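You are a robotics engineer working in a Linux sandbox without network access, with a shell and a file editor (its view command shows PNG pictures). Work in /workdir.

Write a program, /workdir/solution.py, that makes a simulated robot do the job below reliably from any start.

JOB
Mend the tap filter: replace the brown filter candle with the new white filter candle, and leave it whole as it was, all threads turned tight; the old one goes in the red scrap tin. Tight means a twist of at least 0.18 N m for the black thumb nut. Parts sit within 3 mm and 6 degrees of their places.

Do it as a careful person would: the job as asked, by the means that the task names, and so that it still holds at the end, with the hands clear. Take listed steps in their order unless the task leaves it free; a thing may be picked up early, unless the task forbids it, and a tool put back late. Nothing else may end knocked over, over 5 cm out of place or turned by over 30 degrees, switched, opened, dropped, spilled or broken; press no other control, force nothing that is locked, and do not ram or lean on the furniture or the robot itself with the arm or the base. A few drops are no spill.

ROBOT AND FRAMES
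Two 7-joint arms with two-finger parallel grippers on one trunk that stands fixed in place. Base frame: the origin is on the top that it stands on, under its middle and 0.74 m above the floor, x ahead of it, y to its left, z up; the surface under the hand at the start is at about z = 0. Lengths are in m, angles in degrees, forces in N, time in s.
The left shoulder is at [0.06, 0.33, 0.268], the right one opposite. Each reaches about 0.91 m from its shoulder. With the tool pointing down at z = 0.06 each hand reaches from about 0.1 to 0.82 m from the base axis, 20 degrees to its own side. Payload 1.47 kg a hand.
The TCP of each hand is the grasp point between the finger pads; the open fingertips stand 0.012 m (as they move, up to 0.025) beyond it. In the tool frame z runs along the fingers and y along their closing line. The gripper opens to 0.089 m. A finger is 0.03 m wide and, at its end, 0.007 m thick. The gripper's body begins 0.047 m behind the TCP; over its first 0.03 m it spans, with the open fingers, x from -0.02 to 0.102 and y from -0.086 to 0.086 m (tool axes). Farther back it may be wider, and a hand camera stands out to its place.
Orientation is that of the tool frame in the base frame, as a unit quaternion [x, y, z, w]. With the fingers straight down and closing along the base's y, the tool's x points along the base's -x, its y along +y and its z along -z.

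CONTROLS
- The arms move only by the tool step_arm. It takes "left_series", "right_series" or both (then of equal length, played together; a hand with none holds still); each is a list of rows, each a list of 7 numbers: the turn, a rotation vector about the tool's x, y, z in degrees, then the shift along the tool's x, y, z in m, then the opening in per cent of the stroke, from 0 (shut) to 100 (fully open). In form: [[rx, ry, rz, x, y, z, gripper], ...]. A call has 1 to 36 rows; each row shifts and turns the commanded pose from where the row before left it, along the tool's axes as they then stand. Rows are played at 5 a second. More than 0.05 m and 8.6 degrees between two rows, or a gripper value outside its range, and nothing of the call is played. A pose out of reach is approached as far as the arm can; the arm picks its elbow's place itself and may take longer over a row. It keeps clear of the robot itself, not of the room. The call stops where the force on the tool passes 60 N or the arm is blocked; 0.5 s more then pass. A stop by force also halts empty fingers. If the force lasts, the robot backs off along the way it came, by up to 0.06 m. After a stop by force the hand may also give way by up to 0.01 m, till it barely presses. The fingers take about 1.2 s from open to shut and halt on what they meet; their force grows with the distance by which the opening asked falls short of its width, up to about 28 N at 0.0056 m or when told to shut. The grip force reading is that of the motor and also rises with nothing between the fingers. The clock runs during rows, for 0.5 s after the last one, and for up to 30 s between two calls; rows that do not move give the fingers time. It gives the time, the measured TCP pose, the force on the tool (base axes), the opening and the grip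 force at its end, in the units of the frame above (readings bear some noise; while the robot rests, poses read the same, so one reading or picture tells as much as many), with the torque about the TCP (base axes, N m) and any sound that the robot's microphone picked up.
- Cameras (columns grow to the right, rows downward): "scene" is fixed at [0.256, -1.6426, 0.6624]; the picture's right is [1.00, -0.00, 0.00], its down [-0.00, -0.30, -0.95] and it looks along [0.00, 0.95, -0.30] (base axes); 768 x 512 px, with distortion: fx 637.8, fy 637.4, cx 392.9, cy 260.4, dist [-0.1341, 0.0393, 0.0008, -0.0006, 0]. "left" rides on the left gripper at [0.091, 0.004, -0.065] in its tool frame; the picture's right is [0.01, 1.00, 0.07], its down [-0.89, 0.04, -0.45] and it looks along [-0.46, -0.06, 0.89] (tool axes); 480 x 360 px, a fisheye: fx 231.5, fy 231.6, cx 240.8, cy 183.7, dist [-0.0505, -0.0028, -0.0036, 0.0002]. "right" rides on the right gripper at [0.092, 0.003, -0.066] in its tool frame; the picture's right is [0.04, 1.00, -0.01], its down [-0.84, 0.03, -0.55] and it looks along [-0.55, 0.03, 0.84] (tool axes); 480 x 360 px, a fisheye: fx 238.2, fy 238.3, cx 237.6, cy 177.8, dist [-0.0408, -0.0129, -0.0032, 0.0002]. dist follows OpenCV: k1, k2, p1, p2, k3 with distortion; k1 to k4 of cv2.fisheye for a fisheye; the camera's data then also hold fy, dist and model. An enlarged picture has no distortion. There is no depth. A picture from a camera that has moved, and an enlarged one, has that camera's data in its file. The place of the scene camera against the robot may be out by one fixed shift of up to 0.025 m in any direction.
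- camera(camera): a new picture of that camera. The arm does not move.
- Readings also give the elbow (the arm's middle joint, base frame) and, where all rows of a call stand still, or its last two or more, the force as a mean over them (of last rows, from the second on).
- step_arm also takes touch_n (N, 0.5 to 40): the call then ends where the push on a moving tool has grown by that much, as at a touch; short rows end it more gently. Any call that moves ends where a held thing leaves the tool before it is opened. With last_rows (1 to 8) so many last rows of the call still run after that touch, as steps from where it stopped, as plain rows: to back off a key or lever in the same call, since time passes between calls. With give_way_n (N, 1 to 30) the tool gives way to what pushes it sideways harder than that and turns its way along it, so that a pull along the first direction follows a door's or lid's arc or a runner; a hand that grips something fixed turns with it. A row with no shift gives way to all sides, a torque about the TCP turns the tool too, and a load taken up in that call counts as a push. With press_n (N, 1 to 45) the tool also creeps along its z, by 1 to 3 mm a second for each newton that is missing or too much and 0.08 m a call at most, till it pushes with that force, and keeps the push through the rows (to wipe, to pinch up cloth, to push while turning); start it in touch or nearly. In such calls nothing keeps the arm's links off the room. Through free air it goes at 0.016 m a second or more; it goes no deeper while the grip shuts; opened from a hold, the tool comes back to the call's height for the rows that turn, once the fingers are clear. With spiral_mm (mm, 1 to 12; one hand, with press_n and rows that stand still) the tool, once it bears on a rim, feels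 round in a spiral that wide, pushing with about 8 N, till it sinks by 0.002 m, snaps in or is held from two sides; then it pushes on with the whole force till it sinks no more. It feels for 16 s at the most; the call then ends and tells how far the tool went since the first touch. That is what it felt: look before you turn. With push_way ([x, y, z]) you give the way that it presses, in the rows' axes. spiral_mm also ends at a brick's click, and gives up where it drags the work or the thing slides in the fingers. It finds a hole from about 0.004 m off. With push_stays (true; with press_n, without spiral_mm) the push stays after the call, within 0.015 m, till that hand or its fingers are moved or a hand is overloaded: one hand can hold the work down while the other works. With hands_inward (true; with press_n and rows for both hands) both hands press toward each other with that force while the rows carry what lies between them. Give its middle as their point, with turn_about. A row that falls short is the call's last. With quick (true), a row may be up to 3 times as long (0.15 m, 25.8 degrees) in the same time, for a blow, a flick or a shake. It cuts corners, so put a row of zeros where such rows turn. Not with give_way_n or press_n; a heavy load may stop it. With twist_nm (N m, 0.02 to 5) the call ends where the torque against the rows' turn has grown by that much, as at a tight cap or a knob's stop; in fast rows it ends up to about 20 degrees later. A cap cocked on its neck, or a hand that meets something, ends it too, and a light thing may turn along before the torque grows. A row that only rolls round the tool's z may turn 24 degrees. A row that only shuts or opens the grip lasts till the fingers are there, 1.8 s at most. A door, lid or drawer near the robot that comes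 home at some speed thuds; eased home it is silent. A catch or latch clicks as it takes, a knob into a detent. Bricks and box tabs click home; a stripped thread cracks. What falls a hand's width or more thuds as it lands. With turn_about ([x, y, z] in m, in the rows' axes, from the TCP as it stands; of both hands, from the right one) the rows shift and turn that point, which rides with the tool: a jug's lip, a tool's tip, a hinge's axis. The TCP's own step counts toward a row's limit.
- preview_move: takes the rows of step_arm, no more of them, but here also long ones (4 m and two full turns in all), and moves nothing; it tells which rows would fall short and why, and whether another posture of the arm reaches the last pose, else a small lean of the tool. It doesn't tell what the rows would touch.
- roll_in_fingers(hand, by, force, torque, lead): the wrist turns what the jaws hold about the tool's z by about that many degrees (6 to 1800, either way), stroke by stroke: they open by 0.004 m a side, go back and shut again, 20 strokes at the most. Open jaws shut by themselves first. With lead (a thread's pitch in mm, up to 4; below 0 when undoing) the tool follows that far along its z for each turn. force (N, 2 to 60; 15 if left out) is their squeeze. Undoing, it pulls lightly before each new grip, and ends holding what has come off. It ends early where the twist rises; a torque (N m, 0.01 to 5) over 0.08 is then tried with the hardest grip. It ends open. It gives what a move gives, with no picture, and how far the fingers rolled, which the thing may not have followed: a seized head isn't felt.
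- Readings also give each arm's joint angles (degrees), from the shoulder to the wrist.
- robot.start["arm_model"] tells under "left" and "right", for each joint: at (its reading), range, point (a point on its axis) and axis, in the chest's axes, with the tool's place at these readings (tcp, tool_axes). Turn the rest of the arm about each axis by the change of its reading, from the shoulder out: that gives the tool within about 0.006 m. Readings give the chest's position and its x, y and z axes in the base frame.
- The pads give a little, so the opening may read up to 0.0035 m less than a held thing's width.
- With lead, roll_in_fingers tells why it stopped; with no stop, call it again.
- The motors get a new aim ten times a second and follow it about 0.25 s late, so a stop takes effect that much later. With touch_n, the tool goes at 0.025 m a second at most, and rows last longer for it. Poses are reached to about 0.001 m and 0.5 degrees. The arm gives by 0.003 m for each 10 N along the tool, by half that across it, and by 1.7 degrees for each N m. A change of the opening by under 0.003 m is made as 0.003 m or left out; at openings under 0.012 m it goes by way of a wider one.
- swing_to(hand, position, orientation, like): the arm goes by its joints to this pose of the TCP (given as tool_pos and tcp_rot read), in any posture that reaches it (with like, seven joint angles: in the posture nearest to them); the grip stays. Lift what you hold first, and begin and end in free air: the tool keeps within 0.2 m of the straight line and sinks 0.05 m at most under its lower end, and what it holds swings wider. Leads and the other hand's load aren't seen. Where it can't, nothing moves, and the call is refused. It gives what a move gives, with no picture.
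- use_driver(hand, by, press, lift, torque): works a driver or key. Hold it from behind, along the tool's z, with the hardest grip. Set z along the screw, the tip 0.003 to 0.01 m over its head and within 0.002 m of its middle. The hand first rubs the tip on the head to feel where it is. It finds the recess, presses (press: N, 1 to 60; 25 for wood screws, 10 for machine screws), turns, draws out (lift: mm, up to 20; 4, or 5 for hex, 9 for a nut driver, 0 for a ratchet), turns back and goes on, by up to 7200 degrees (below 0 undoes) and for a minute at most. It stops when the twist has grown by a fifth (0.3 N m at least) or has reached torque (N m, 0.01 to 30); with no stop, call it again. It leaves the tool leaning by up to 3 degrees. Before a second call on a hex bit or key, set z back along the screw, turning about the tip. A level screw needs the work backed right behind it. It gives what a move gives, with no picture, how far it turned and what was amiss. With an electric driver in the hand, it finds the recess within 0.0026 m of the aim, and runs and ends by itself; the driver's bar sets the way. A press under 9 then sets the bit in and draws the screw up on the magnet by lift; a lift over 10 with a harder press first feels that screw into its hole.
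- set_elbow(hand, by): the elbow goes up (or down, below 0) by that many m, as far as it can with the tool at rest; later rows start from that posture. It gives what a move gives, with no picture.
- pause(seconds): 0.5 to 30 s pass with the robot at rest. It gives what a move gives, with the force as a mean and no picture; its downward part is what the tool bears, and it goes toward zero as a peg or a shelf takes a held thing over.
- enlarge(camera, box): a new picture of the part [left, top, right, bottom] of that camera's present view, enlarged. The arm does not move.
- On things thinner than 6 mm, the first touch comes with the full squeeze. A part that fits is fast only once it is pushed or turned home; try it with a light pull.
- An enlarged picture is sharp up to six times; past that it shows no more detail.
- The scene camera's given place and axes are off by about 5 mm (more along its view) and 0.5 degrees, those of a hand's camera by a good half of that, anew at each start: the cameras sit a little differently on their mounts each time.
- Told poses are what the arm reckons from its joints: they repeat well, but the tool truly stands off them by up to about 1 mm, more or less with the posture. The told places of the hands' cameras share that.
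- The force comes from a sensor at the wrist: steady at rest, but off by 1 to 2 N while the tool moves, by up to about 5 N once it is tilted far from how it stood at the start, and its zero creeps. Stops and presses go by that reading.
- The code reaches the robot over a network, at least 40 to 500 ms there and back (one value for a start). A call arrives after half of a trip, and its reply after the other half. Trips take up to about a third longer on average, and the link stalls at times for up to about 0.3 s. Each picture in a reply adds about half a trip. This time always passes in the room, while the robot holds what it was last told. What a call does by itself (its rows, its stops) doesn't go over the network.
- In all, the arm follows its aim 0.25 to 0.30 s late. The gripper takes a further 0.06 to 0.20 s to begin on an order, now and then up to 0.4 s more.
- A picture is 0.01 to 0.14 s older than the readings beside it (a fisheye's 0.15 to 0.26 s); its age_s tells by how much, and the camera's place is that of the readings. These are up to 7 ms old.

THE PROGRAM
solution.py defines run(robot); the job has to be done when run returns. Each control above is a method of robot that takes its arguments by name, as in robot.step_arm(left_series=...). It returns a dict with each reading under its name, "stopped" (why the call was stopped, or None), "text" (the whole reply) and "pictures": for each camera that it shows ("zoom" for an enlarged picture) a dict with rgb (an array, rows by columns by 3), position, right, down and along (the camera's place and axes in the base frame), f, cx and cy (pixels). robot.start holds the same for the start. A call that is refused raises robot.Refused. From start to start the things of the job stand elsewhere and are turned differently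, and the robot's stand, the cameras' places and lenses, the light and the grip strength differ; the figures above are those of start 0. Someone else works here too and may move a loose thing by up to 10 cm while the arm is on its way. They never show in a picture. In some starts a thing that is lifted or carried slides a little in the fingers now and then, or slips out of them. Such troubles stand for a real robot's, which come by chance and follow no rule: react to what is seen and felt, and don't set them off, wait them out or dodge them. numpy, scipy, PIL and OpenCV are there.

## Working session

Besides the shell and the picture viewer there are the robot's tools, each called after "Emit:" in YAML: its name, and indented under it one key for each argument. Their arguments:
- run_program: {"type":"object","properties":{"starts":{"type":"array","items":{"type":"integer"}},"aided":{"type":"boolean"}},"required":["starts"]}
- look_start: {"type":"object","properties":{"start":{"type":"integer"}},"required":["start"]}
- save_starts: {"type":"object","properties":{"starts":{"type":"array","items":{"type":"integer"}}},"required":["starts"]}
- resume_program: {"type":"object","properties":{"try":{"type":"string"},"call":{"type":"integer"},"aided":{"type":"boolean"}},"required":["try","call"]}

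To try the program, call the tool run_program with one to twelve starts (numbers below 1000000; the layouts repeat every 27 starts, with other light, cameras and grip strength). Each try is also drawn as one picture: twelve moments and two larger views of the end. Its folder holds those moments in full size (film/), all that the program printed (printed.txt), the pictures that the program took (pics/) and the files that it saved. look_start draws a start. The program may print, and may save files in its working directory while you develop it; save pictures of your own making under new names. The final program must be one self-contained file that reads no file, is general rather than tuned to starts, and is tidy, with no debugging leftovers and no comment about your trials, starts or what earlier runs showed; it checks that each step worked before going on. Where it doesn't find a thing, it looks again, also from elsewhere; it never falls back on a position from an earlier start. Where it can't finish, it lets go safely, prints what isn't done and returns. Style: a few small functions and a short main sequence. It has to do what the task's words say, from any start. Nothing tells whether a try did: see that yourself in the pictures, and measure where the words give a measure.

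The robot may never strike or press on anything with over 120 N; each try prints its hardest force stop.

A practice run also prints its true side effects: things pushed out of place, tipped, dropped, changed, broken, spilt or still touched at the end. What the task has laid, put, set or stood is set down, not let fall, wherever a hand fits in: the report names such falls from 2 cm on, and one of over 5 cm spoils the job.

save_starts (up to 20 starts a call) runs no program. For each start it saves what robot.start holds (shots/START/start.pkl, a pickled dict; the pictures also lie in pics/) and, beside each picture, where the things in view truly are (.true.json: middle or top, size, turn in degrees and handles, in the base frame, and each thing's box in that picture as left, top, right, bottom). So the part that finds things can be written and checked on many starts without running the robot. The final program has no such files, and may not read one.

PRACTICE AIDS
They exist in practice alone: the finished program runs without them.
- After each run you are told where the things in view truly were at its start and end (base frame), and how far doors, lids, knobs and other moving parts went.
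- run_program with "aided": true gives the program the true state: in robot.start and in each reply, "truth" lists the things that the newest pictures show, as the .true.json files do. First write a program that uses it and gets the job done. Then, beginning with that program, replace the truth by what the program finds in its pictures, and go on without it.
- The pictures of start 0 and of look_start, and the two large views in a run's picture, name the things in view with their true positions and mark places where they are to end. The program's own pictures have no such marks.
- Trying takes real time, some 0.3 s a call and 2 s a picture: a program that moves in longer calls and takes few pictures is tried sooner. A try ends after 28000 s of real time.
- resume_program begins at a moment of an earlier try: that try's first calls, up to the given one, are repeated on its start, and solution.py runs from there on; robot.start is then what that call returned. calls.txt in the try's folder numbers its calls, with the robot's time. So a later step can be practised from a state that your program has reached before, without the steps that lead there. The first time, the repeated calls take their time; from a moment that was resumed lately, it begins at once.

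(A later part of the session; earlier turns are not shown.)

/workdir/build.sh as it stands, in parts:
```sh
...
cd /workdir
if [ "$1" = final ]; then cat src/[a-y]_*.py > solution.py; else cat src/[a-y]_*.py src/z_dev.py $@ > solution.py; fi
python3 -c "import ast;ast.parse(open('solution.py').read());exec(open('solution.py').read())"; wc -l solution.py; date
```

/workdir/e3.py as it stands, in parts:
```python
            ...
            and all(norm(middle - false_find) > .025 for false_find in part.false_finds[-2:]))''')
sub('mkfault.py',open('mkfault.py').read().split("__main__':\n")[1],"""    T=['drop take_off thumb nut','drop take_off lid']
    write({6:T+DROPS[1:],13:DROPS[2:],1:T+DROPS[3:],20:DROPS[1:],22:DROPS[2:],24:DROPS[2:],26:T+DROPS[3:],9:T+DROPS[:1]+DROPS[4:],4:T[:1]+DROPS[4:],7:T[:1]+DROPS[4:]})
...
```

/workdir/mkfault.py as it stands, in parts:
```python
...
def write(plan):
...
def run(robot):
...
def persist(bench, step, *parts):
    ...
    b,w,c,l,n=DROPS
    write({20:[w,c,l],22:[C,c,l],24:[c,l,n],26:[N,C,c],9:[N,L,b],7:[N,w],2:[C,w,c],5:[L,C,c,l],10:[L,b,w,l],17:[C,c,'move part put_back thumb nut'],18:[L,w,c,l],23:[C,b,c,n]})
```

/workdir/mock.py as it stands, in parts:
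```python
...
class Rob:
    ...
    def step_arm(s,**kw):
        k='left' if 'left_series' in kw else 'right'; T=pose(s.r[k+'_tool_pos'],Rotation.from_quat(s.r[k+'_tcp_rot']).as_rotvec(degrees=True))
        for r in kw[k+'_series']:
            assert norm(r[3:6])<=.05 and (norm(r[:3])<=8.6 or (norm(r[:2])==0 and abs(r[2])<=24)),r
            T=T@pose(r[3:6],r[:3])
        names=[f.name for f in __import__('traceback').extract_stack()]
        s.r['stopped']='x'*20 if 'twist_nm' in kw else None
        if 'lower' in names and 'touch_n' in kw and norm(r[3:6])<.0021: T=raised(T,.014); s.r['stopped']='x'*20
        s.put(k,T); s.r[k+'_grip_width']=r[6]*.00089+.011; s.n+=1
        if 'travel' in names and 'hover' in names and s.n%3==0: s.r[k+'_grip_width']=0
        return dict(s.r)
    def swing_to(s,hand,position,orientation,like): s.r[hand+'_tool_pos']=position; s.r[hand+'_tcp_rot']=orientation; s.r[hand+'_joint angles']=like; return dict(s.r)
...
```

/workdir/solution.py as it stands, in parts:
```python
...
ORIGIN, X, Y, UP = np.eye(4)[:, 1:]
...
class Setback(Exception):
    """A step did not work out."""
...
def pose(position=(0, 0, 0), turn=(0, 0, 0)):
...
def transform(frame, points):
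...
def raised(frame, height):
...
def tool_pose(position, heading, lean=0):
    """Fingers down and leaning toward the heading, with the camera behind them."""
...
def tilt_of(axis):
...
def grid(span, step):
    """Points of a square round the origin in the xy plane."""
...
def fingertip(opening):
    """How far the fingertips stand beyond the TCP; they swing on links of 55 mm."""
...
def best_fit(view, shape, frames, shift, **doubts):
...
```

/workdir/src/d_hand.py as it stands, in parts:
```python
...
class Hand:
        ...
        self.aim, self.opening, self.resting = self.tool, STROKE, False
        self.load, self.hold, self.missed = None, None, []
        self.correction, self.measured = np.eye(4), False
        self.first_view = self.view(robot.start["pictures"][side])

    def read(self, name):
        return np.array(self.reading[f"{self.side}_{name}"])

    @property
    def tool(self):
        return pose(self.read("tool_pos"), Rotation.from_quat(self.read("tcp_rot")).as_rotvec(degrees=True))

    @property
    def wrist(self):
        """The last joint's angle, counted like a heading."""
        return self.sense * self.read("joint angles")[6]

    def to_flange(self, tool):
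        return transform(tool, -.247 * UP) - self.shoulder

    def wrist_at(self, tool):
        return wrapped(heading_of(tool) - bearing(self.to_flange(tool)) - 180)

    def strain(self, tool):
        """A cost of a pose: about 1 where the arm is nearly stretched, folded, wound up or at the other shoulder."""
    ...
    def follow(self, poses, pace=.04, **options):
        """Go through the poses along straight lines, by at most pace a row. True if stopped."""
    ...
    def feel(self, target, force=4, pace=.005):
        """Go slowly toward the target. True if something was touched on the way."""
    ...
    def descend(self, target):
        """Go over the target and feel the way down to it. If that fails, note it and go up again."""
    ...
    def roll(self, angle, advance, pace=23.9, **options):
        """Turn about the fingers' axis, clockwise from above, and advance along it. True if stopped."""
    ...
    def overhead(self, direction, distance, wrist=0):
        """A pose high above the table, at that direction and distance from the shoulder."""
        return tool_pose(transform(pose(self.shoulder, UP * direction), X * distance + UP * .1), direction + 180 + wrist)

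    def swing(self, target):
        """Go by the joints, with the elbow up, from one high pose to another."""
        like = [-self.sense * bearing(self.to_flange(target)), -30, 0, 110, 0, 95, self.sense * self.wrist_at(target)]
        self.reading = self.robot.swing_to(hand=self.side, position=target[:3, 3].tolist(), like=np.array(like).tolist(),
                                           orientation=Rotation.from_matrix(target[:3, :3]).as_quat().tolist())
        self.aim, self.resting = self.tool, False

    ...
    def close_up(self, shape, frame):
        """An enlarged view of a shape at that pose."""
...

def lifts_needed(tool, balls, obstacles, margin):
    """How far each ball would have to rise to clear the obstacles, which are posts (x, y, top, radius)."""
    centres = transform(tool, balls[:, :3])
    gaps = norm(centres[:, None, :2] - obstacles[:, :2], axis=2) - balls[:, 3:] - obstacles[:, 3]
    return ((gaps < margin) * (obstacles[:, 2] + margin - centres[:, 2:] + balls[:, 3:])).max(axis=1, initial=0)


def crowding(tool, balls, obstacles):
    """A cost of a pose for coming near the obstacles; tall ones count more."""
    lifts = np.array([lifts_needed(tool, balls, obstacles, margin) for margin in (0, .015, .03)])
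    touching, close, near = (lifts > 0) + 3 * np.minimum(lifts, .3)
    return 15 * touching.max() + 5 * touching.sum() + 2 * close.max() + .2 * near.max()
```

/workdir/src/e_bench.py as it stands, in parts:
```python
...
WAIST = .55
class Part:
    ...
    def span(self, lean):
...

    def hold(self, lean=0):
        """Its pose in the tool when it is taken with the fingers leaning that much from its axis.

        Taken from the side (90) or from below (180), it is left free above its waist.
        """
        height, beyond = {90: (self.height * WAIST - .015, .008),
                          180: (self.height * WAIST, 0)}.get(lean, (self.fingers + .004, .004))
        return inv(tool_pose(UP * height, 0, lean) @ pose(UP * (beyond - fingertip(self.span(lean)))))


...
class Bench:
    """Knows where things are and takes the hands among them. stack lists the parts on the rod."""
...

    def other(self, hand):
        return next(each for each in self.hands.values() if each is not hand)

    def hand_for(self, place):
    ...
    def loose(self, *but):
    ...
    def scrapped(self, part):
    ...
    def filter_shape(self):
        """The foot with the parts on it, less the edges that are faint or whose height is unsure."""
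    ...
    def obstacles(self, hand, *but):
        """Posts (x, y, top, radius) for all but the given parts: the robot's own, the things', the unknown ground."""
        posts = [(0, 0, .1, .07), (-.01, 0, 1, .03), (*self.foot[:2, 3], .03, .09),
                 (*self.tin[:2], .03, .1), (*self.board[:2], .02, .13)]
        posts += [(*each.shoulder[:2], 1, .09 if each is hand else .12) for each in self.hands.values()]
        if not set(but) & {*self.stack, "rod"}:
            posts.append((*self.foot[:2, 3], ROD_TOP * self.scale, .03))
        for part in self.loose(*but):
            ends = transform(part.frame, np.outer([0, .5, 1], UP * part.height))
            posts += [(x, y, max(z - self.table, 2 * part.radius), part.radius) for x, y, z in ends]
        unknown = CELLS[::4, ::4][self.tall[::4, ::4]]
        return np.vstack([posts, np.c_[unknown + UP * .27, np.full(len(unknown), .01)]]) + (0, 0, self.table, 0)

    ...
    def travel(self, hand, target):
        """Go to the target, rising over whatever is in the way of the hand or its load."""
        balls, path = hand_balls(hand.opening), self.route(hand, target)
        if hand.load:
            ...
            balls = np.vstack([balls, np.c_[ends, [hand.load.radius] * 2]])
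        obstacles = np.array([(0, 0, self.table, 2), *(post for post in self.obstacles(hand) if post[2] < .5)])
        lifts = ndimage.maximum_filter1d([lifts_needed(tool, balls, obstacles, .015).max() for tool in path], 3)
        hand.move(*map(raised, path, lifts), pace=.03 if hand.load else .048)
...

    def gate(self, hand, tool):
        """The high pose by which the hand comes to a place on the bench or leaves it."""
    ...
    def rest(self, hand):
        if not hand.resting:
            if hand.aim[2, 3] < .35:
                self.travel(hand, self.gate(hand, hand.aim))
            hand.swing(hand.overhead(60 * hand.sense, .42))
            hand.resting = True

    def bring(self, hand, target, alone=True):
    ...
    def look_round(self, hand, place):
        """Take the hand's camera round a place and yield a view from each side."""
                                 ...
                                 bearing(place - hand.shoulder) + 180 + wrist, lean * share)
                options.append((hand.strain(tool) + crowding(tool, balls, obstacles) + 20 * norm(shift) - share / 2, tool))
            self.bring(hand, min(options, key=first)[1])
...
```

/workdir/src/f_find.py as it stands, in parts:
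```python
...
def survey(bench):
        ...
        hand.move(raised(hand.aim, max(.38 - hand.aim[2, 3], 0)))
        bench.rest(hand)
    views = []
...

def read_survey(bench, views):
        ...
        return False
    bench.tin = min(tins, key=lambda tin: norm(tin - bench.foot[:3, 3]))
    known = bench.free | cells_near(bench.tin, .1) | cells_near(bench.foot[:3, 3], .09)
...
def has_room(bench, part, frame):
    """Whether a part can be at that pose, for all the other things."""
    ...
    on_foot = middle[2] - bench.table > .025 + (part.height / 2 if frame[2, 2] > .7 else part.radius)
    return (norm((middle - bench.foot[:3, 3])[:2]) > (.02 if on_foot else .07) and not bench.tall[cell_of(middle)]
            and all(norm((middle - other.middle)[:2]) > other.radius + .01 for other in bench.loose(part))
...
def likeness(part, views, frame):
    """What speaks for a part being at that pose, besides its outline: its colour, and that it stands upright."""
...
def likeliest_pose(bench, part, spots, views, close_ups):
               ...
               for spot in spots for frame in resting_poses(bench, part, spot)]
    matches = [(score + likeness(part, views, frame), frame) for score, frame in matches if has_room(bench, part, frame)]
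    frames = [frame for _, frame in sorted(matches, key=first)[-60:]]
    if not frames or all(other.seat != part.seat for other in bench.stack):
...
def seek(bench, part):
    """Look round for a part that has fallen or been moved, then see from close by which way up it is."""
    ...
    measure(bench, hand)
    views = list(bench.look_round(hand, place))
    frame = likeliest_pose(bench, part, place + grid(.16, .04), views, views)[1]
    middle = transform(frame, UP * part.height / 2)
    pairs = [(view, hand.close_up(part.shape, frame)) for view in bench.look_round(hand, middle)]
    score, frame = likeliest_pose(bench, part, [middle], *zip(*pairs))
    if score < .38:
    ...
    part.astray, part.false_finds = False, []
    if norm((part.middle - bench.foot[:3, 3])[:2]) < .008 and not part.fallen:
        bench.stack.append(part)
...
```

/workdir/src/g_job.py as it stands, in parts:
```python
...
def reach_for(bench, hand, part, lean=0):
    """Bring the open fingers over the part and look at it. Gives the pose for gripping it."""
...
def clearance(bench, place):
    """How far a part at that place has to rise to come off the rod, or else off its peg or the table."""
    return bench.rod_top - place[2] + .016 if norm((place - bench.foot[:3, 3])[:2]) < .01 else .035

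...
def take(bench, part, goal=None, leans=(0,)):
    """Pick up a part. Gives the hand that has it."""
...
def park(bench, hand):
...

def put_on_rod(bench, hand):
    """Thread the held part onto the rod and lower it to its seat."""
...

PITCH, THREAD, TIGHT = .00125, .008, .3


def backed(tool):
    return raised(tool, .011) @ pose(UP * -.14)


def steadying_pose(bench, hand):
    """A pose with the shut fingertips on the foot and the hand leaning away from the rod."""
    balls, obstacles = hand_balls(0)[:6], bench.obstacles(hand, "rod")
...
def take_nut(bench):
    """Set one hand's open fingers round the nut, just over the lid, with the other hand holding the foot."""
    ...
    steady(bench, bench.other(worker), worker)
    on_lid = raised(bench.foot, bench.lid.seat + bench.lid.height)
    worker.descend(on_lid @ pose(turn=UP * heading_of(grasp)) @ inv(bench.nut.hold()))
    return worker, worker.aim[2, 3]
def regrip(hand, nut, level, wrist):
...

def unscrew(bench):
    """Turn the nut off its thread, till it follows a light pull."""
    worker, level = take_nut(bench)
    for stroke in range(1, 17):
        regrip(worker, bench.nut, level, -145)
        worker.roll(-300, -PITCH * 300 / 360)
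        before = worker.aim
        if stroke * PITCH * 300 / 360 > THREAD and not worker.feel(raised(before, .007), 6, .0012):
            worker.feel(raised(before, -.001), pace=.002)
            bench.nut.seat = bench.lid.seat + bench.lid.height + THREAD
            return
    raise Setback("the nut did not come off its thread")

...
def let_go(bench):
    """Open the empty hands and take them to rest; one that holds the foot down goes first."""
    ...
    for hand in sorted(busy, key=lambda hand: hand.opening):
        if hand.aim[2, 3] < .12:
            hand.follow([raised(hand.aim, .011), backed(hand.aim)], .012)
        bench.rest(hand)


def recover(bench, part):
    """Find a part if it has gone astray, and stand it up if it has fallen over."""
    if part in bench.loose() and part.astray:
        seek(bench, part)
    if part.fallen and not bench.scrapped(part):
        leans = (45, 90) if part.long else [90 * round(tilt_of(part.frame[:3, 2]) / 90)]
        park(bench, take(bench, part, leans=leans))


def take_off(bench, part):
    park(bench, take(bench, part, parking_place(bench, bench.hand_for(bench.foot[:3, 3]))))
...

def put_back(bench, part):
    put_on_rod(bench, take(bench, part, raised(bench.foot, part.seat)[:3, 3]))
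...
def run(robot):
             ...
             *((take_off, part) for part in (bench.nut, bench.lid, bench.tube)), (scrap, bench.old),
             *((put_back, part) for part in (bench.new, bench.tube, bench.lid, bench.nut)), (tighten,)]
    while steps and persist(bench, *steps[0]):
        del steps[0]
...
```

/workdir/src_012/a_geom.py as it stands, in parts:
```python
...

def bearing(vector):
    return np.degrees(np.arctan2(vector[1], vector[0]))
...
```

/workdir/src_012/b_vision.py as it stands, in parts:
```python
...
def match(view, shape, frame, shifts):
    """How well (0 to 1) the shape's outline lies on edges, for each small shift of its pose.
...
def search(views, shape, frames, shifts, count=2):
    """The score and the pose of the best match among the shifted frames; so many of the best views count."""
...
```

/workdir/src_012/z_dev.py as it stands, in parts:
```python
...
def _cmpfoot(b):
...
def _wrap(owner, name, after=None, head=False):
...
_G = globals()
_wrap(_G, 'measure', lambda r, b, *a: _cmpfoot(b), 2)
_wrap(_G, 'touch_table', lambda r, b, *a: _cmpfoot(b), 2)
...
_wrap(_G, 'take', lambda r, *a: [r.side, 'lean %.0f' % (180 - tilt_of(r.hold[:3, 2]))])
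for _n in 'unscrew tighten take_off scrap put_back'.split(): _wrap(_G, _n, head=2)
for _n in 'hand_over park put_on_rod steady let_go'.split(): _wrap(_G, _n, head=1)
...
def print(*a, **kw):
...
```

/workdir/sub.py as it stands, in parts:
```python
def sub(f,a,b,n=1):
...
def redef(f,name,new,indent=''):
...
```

```bash
cd /workdir && python3 - <<'E'
import re
for s in (20,22,24,7,2,5,17,18,23):
    L=open(f'runs/013_start{s}/log.txt').read().split('\n'); ev={}; last=None
    for l in L:
        m=re.match(r' = take (.*) (left|right) lean (\d+)',l)
        if m: last=m[1]; ev.setdefault(last,[]).append(m[2][0]+m[3])
        if 'INJECT drop' in l: ev[last].append('DROP')
        if l.startswith('# hand_over'): ev[last].append('HO')
    print(s,{k.split()[-1][:4]+k[0]:' '.join(v) for k,v in ev.items() if 'DROP' in v})
E
n=$(grep -n '# put_on_rod' runs/013_start5/log.txt | tail -2 | head -1 | cut -d: -f1); sed -n "$n,$((n+30))p" runs/013_start5/log.txt | grep -E '^ +(c[0-9]|T |= )' | sed -E 's/ j \[[^]]*\]//' | cut -c1-130 | head -14
```

```text
20 {'lidl': 'r0 l0 DROP r0', 'tubec': 'r0 l0 DROP l45 l0', 'candw': 'r0 DROP r90 HO l0'}
22 {'lidl': 'r0 r0 DROP r180 HO r0', 'tubec': 'r0 DROP r45 r0 r0 DROP r90 HO r0'}
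24 {'nutt': 'r0 r0 DROP', 'lidl': 'l0 l0 DROP r0', 'tubec': 'r0 r0 DROP r90 HO l0'}
7 {'nutt': 'l0 DROP r0 l0', 'candw': 'l0 DROP l90 HO r0'}
2 {'tubec': 'r0 DROP l90 HO r0 r0 r0 DROP l90 HO r0', 'candw': 'r0 DROP l90 HO r0'}
5 {'lidl': 'r0 DROP r0 r0 DROP r180 HO l0', 'tubec': 'r0 DROP r45 r0 r0 DROP r45 r0'}
17 {'tubec': 'r0 DROP r90 HO l0 r0 DROP r90 HO l0'}
18 {'lidl': 'l0 DROP r0 r0 DROP l180 HO r0', 'tubec': 'r0 r0 DROP r90 HO r0', 'candw': 'l0 DROP r90 HO l0'}
23 {'tubec': 'l0 DROP l45 l0 r0 DROP r90 HO l0', 'candb': 'l20 DROP r45 r20'}
   c515 t1014 l step_ 12 [0.3059, -0.1103, 0.2425] h45 l0.3 F [-0.7, -0.4, -2.0] Tz 0.0 w 0.0288 
   c516 t1015 l step_ 1 [0.3057, -0.1103, 0.2423] h45 l0.4 F [-0.5, -0.1, -2.3] Tz 0.0 w 0.0288 
   c517 t1016 l step_ 2 ('touch_n', 4) [0.3056, -0.1098, 0.2347] h45 l0.4 F [-0.4, -0.4, -1.8] Tz 0.0 w 0.0288 
  T blue filter lid [0.325, 0.03, 0.011] -> [0.306, -0.11, 0.208] yaw -102.0 tilt 0
 = check_hold left hand lid hold [-0.1, -0.3, 0.8] axis [-0.1  0. ] err [-0.1, 0.2, -2.0] tilt 0.4 true 0
 = locate_filter left hand err [-0.3, -0.3, 0.4]
   c522 t1019 l step_ 2 [0.3052, -0.1098, 0.217] h45 l0.4 F [-0.4, -0.7, -2.0] Tz 0.0 w 0.0288 
   c523 t1022 l step_ 12 ('touch_n', 5) [0.3056, -0.1097, 0.1925] h45 l0.4 F [-0.4, -0.4, -2.0] Tz 0.0 w 0.0288 
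   c524 t1023 l step_ 1 [0.3057, -0.1098, 0.193] h45 l0.4 F [-0.4, -0.6, -1.8] Tz 0.0 w 0.0288 
   c525 t1024 l step_ 5 ('touch_n', 4) [0.3057, -0.1095, 0.1725] h45 l0.3 F [-0.4, -0.5, -1.8] Tz 0.0 w 0.0288 
   c526 t1027 l step_ 12 ('touch_n', 4) [0.3056, -0.1094, 0.1626] h45 l0.3 F [-0.3, -0.3, -2.1] Tz 0.0 w 0.0288 STOP row 8 (left h
 = lower left hand -1.1
   c527 t1028 l step_ 1 [0.3056, -0.1094, 0.1627] h45 l0.3 F [-0.5, -0.1, -0.2] Tz 0.0 w 0.0496 
   c528 t1029 l step_ 2 [0.3051, -0.1094, 0.2104] h45 l0.3 F [-0.1, 0.1, -0.4] Tz -0.01 w 0.0496 
```

```bash
cd /workdir && python3 - <<'E'
import glob,re,collections
C=collections.Counter(); T=[]
for f in sorted(glob.glob('runs/01*/log.txt')):
    s=open(f).read()
    if '## tighten' not in s: continue
    L=[l for l in s.split('## tighten')[-1].split('\n') if 'twist_nm' in l]
    C[''.join(('S' if 'STOP' in l else '.') if '0.12)' in l else ('T' if 'STOP' in l else 't') for l in L)]+=1
    T.append(abs(float(re.search(r'Tz (\S+)',L[-1])[1])))
print(C, min(T), max(T))
E
```

```text
Counter({'......STT': 11, '.......STT': 9, '........STT': 4, 'STT': 1, '.....STT': 1}) 0.05 0.33
```

```bash
cd /workdir && python3 - <<'E'
import glob,re,collections
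for f in sorted(glob.glob('runs/01*/log.txt')):
    s=open(f).read()
    if '## tighten' not in s: continue
    L=[l for l in s.split('## tighten')[-1].split('\n') if 'twist_nm' in l]
    print(f[5:-8].replace('_start','.'),s.count('## tighten'),len(L)-3,' '.join(re.search(r'STOP row (\d+)',l)[1]+':'+re.search(r'Tz (\S+)',l)[1] for l in L[-3:]),end=' | ')
E
```

```text
010.0 1 8 23:-0.07 9:-0.26 3:-0.28 | 010.10 1 6 3:-0.16 11:-0.12 5:-0.23 | 010.11 1 6 19:-0.08 9:0.0 3:-0.26 | 010.14 3 0 2:-0.16 12:-0.23 10:-0.24 | 010.17 1 7 9:-0.13 11:-0.06 3:-0.19 | 010.2 1 7 14:-0.09 9:-0.07 3:-0.2 | 010.3 1 8 15:-0.12 24:-0.23 8:-0.25 | 010.4 1 7 23:-0.13 15:-0.24 3:-0.27 | 010.5 1 6 13:-0.08 16:-0.23 17:-0.29 | 010.8 1 6 31:-0.16 8:-0.2 3:-0.28 | 011.14 1 6 14:-0.12 16:-0.19 3:-0.23 | 011.19 1 6 15:-0.15 18:-0.24 4:-0.21 | 011.21 1 7 26:0.01 20:-0.27 3:-0.16 | 011.3 1 8 16:-0.12 14:0.01 4:-0.05 | 011.8 1 6 31:-0.22 5:-0.19 3:-0.27 | 012.1 1 7 16:-0.1 8:-0.13 3:-0.25 | 012.24 1 5 31:-0.03 11:-0.12 8:-0.05 | 012.4 1 7 23:-0.09 18:-0.23 6:-0.33 | 013.17 1 7 9:-0.08 17:-0.17 6:-0.19 | 013.18 1 6 28:-0.15 34:-0.29 3:-0.32 | 013.2 1 7 14:-0.13 11:-0.26 3:-0.19 | 013.20 1 8 25:-0.12 22:-0.26 3:-0.19 | 013.22 1 6 4:0.07 13:-0.2 3:-0.24 | 013.5 1 6 13:-0.14 14:-0.24 3:-0.12 | 013.7 1 7 16:-0.16 13:-0.19 3:-0.2 | 013.9 1 6 20:-0.11 33:-0.09 17:-0.19 | 
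```

```bash
cd /workdir && cp -r src src_013 && cat > e4.py <<'E'
from sub import *
F,H,B,J='src/f_find.py','src/d_hand.py','src/e_bench.py','src/g_job.py'
redef(H,'lifts_needed','''def overlaps(tool, balls, obstacles):
    """How deep each ball is in each obstacle, a post (x, y, top, radius): from the side and from above."""
    centres = transform(tool, balls[:, :3])
    return (balls[:, 3:] + obstacles[:, 3] - norm(centres[:, None, :2] - obstacles[:, :2], axis=2),
            balls[:, 3:] + obstacles[:, 2] - centres[:, 2:])


def lift_needed(sideways, downward, margin=.015):
    """How far the balls would have to rise to clear the obstacles by a margin."""
    return np.where(sideways > -margin, downward + margin, 0).max(initial=0)
''')
redef(H,'crowding','''def crowding(tool, balls, obstacles):
    """A cost of a pose for coming near the obstacles; tall ones and deep overlaps count more."""
    sideways, downward = overlaps(tool, balls, obstacles)
    lifts = np.array([lift_needed(sideways, downward, margin) for margin in (0, .015, .03)])
    depths = np.where(downward > 0, sideways, 0).max(axis=1, initial=0)
    return ((lifts > 0) + 3 * np.minimum(lifts, .3)) @ (20, 2, .2) + 4000 * depths @ depths
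''')
sub(B,'lifts_needed(tool, balls, obstacles, .015).max()','lift_needed(*overlaps(tool, balls, obstacles))')
sub(B,'''    def other(self, hand):''','''    @property
    def lid_top(self):
        return raised(self.foot, self.lid.seat + self.lid.height)

    def from_rod(self, place):
        return norm((place - self.foot[:3, 3])[:2])

    def other(self, hand):''')
sub(F,'norm((middle - bench.foot[:3, 3])[:2]) > (.02','bench.from_rod(middle) > (.02')
sub(F,'norm((part.middle - bench.foot[:3, 3])[:2]) < .008','bench.from_rod(part.middle) < .008')
sub(J,'norm((place - bench.foot[:3, 3])[:2]) < .01','bench.from_rod(place) < .01')
sub(F,'''    views = list(bench.look_round(hand, place))
    frame = likeliest''','''    views = list(bench.look_round(hand, place))
    score, foot = search(views, bench.filter_shape(), [bench.foot], grid(.025, .001), 3)
    if score > .55:
        bench.foot = foot
    frame = likeliest''')
sub(J,'PITCH, THREAD, TIGHT = .00125, .008, .3','''THREAD = .008                   # the nut's way from the lid to the thread's end
SWEEP, LEAD = 300, .00104       # one stroke of the wrist, and how far it takes the nut
SNUG, TIGHT = .12, .3           # twists, N m''')
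sub(J,'''    on_lid = raised(bench.foot, bench.lid.seat + bench.lid.height)
    worker.descend(on_lid @''','''    worker.descend(bench.lid_top @''')
redef(J,'unscrew','''def unscrew(bench):
    """Turn the nut off its thread, till it follows a light pull off the rod."""
    nut, (worker, level) = bench.nut, take_nut(bench)
    for risen in np.arange(16) * LEAD:
        regrip(worker, nut, level + min(risen, THREAD - LEAD), -145)
        worker.roll(-SWEEP, -LEAD)
        if risen + LEAD > THREAD and not worker.feel(raised(worker.aim, .027), 6, .0012):
            worker.load, worker.hold = bench.stack.pop(), nut.hold()
            nut.seat, nut.astray = nut.seat + THREAD, True
            return
    raise Setback("the nut did not come off its thread")
''')
redef(J,'tighten','''def withstands(worker, nut, level):
    regrip(worker, nut, level, 70)
    return worker.roll(70, 0, 2, twist_nm=TIGHT)


def tighten(bench):
    """Run the nut down its thread, then turn it slowly till it has twice withstood the twist."""
    worker, level = take_nut(bench)
    for stroke in range(16):
        regrip(worker, bench.nut, level, 145)
        snug = worker.roll(SWEEP, LEAD, 23.9 if stroke < 5 else 10, twist_nm=SNUG)
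        if snug and all(withstands(worker, bench.nut, level) for _ in range(2)):
            return
    raise Setback("the nut did not get tight")


def check_filter(bench):
    """See that the nut has come down onto the lid."""
    hand, shape = bench.hand_for(bench.foot[:3, 3]), bench.nut.shape
    reach_for(bench, hand, bench.nut)
    frames = [raised(bench.lid_top, gap) for gap in np.linspace(0, THREAD, 3)]
    found = best_fit(hand.close_up(shape, frames[1]), shape, frames, (.0005, .0005, .003))
    if (found.frame - bench.lid_top)[2, 3] > .003:
        raise Setback("the nut is stuck above the lid")
''')
redef(J,'recover','''def recover(bench, part):
    """Find a part if it has gone astray. Stand it at a free spot if it has fallen over or is hard to get at."""
    if part in bench.loose() and part.astray:
        seek(bench, part)
    if part.fallen and not bench.scrapped(part):
        leans = (45, 90) if part.long else [90 * round(tilt_of(part.frame[:3, 2]) / 90)]
        park(bench, take(bench, part, leans=leans))
    elif part is bench.nut and part in bench.loose() and bench.from_rod(part.middle) < .1:
        park(bench, take(bench, part, leans=[30]))
''')
sub(J,'''(tighten,)]''','''
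             (tighten,), (let_go,), (check_filter,)]''')
sub(J,'bench.lid, bench.nut)), \n','bench.lid, bench.nut)),\n')
redef(B,'hold','''    def hold(self, lean=0):
        """Its pose in the tool when it is taken with the fingers leaning that much from its axis.

        Taken from the side (90) or from below (180), it is left free above its waist.
        """
        waist, usual = self.height * WAIST, max(self.fingers, .014 * np.sin(np.radians(lean))) + .004
        height, beyond = {90: (waist - .015, .008), 180: (waist, 0)}.get(lean, (usual, .004))
        return inv(tool_pose(UP * height, 0, lean) @ pose(UP * (beyond - fingertip(self.span(lean)))))
''','    ') if False else None
sub(B,'''        height, beyond = {90: (self.height * WAIST - .015, .008),
                          180: (self.height * WAIST, 0)}.get(lean, (self.fingers + .004, .004))
''','''        waist, usual = self.height * WAIST, max(self.fingers, .014 * np.sin(np.radians(lean))) + .004
        height, beyond = {90: (waist - .015, .008), 180: (waist, 0)}.get(lean, (usual, .004))
''')
# the foot's place gets a name of its own
for f in (B,F,J):
    s=open(f).read().replace('bench.foot[:3, 3]','bench.site').replace('self.foot[:3, 3]','self.site').replace('self.foot[:2, 3]','self.site[:2]'); open(f,'w').write(s)
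sub(B,'''    @property
    def table(self):''','''    @property
    def site(self):
        return self.foot[:3, 3]

    @property
    def table(self):''')
sub('src/z_dev.py',"'unscrew tighten take_off","'unscrew tighten check_filter take_off")
sub('src/z_dev.py',"_wrap(_G, 'measure', lambda r, b, *a: _cmpfoot(b), 2)","_wrap(_G, 'measure', lambda r, b, *a: _cmpfoot(b))")
E
python3 e4.py && ./build.sh final && awk 'length>120 {print NR": "length}' solution.py | tr '\n' ' '; tail -18 solution.py
```

```text
1282 solution.py
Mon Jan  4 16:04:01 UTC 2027
482: 121 487: 121 747: 123 898: 121             return True
        except bench.troubles as trouble:
            print(f"Setback: {trouble}.")
    return False


def run(robot):
    bench = Bench(robot)
    steps = [(survey,), (touch_table,), (unscrew,), (let_go,),
             *((take_off, part) for part in (bench.nut, bench.lid, bench.tube)), (scrap, bench.old),
             *((put_back, part) for part in (bench.new, bench.tube, bench.lid, bench.nut)),
             (tighten,), (let_go,), (check_filter,)]
    while steps and persist(bench, *steps[0]):
        del steps[0]
    for step in (unload, lay_down, let_go):
        persist(bench, step)
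    for step, *parts in steps:
        print("Not done:", step.__name__.replace("_", " "), *(part.name for part in parts))
```

```bash
cd /workdir && cat > e4.py <<'E'
from sub import *
A,F,H,B,J='src/a_geom.py','src/f_find.py','src/d_hand.py','src/e_bench.py','src/g_job.py'
sub(J,'''def backed(tool):
    return raised(tool, .011) @ pose(UP * -.14)


''','')
sub(A,'''def bearing(vector):''','''def backed(tool):
    """The tool lifted off what it touches and drawn back along its fingers."""
    return raised(tool, .011) @ pose(UP * -.14)


def bearing(vector):''')
sub(B,'''        if not hand.resting:
            if hand.aim[2, 3] < .35:
                self.travel(hand, self.gate(hand, hand.aim))
            hand.swing(hand.overhead(60 * hand.sense, .42))
            hand.resting = True
''','''        """Take a hand up and out of the way. With shut fingers it first backs off what it presses on."""
        if hand.resting:
            return
        if hand.aim[2, 3] < .12 and not hand.opening:
            hand.follow([raised(hand.aim, .011), backed(hand.aim)], .012)
        if hand.aim[2, 3] < .35:
            self.travel(hand, self.gate(hand, hand.aim))
        hand.swing(hand.overhead(60 * hand.sense, .42))
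        hand.resting = True
''')
sub(J,'''        if hand.aim[2, 3] < .12:
            hand.follow([raised(hand.aim, .011), backed(hand.aim)], .012)
        bench.rest(hand)''','''        bench.rest(hand)''')
sub(J,'''onto the lid."""
    hand, shape''','''onto the lid."""
    let_go(bench)
    hand, shape''')
redef(J,'run','''def run(robot):
    bench = Bench(robot)
    steps = [(survey,), (touch_table,), (unscrew,),
             (take_off, bench.nut), (take_off, bench.lid), (take_off, bench.tube), (scrap, bench.old),
             (put_on, bench.new), (put_on, bench.tube), (put_on, bench.lid), (put_on, bench.nut),
             (tighten,), (check_filter,)]
    while steps and persist(bench, *steps[0]):
        del steps[0]
    for step in (unload, lay_down, let_go):
        persist(bench, step)
    for step, *parts in steps:
        print("Not done:", step.__name__.replace("_", " "), *(part.name for part in parts))
''')
s=open(J).read().replace('def put_back','def put_on').replace('put_on_rod','thread_on'); open(J,'w').write(s)
for f in ('src/z_dev.py','mkfault.py'):
    s=open(f).read().replace('put_on_rod','thread_on').replace('put_back','put_on'); open(f,'w').write(s)
sub(H,'''        return tool_pose(transform(pose(self.shoulder, UP * direction), X * distance + UP * .1), direction + 180 + wrist)''','''        position = transform(pose(self.shoulder, UP * direction), X * distance + UP * .1)
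        return tool_pose(position, direction + 180 + wrist)''')
sub(H,'''        like = [-self.sense * bearing(self.to_flange(target)), -30, 0, 110, 0, 95, self.sense * self.wrist_at(target)]
        self.reading = self.robot.swing_to(hand=self.side, position=target[:3, 3].tolist(), like=np.array(like).tolist(),
''','''        shoulder, wrist = (self.sense * np.array([-bearing(self.to_flange(target)), self.wrist_at(target)])).tolist()
        self.reading = self.robot.swing_to(hand=self.side, like=[shoulder, -30, 0, 110, 0, 95, wrist],
                                           position=target[:3, 3].tolist(),
''')
sub(B,'''                options.append((hand.strain(tool) + crowding(tool, balls, obstacles) + 20 * norm(shift) - share / 2, tool))''','''                cost = hand.strain(tool) + crowding(tool, balls, obstacles) + 20 * norm(shift) - share / 2
                options.append((cost, tool))''')
sub(F,'''    matches = [(score + likeness(part, views, frame), frame) for score, frame in matches if has_room(bench, part, frame)]''','''    matches = [(score + likeness(part, views, frame), frame)
               for score, frame in matches if has_room(bench, part, frame)]''')
s=open('mkfault.py').read()
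s=s[:s.index("    write({20")]+'''    write({24:[c,l,n],23:[C,b,c],6:[N,n],13:[N],15:[N,n],16:[N,n]})
'''
open('mkfault.py','w').write(s)
E
python3 e4.py && python3 mkfault.py 0 && ./build.sh && sed -i "s/if 'travel' in names and 'hover' in names and s.n%3==0/if 'travel' in names and 'hover' in names and s.n%11==0/; s/s.r\['stopped'\]='x'\*20 if 'twist_nm' in kw else None/s.r['stopped']='x'*20 if 'twist_nm' in kw else None/" mock.py && python3 mock.py 2>&1 | sort | uniq -c | sort -rn | head -5; grep -A14 CRASH /tmp/m/log.txt | tail -6; grep -c . /tmp/m/log.txt; grep '^## ' /tmp/m/log.txt | tail -2; ./build.sh src/zz_fault.py
```

```text
1395 solution.py
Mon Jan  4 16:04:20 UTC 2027
      1 Setback: the clear tube left the fingers.
513
## tighten c294 t0
## check_filter c321 t0
1435 solution.py
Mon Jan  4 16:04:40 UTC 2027
```

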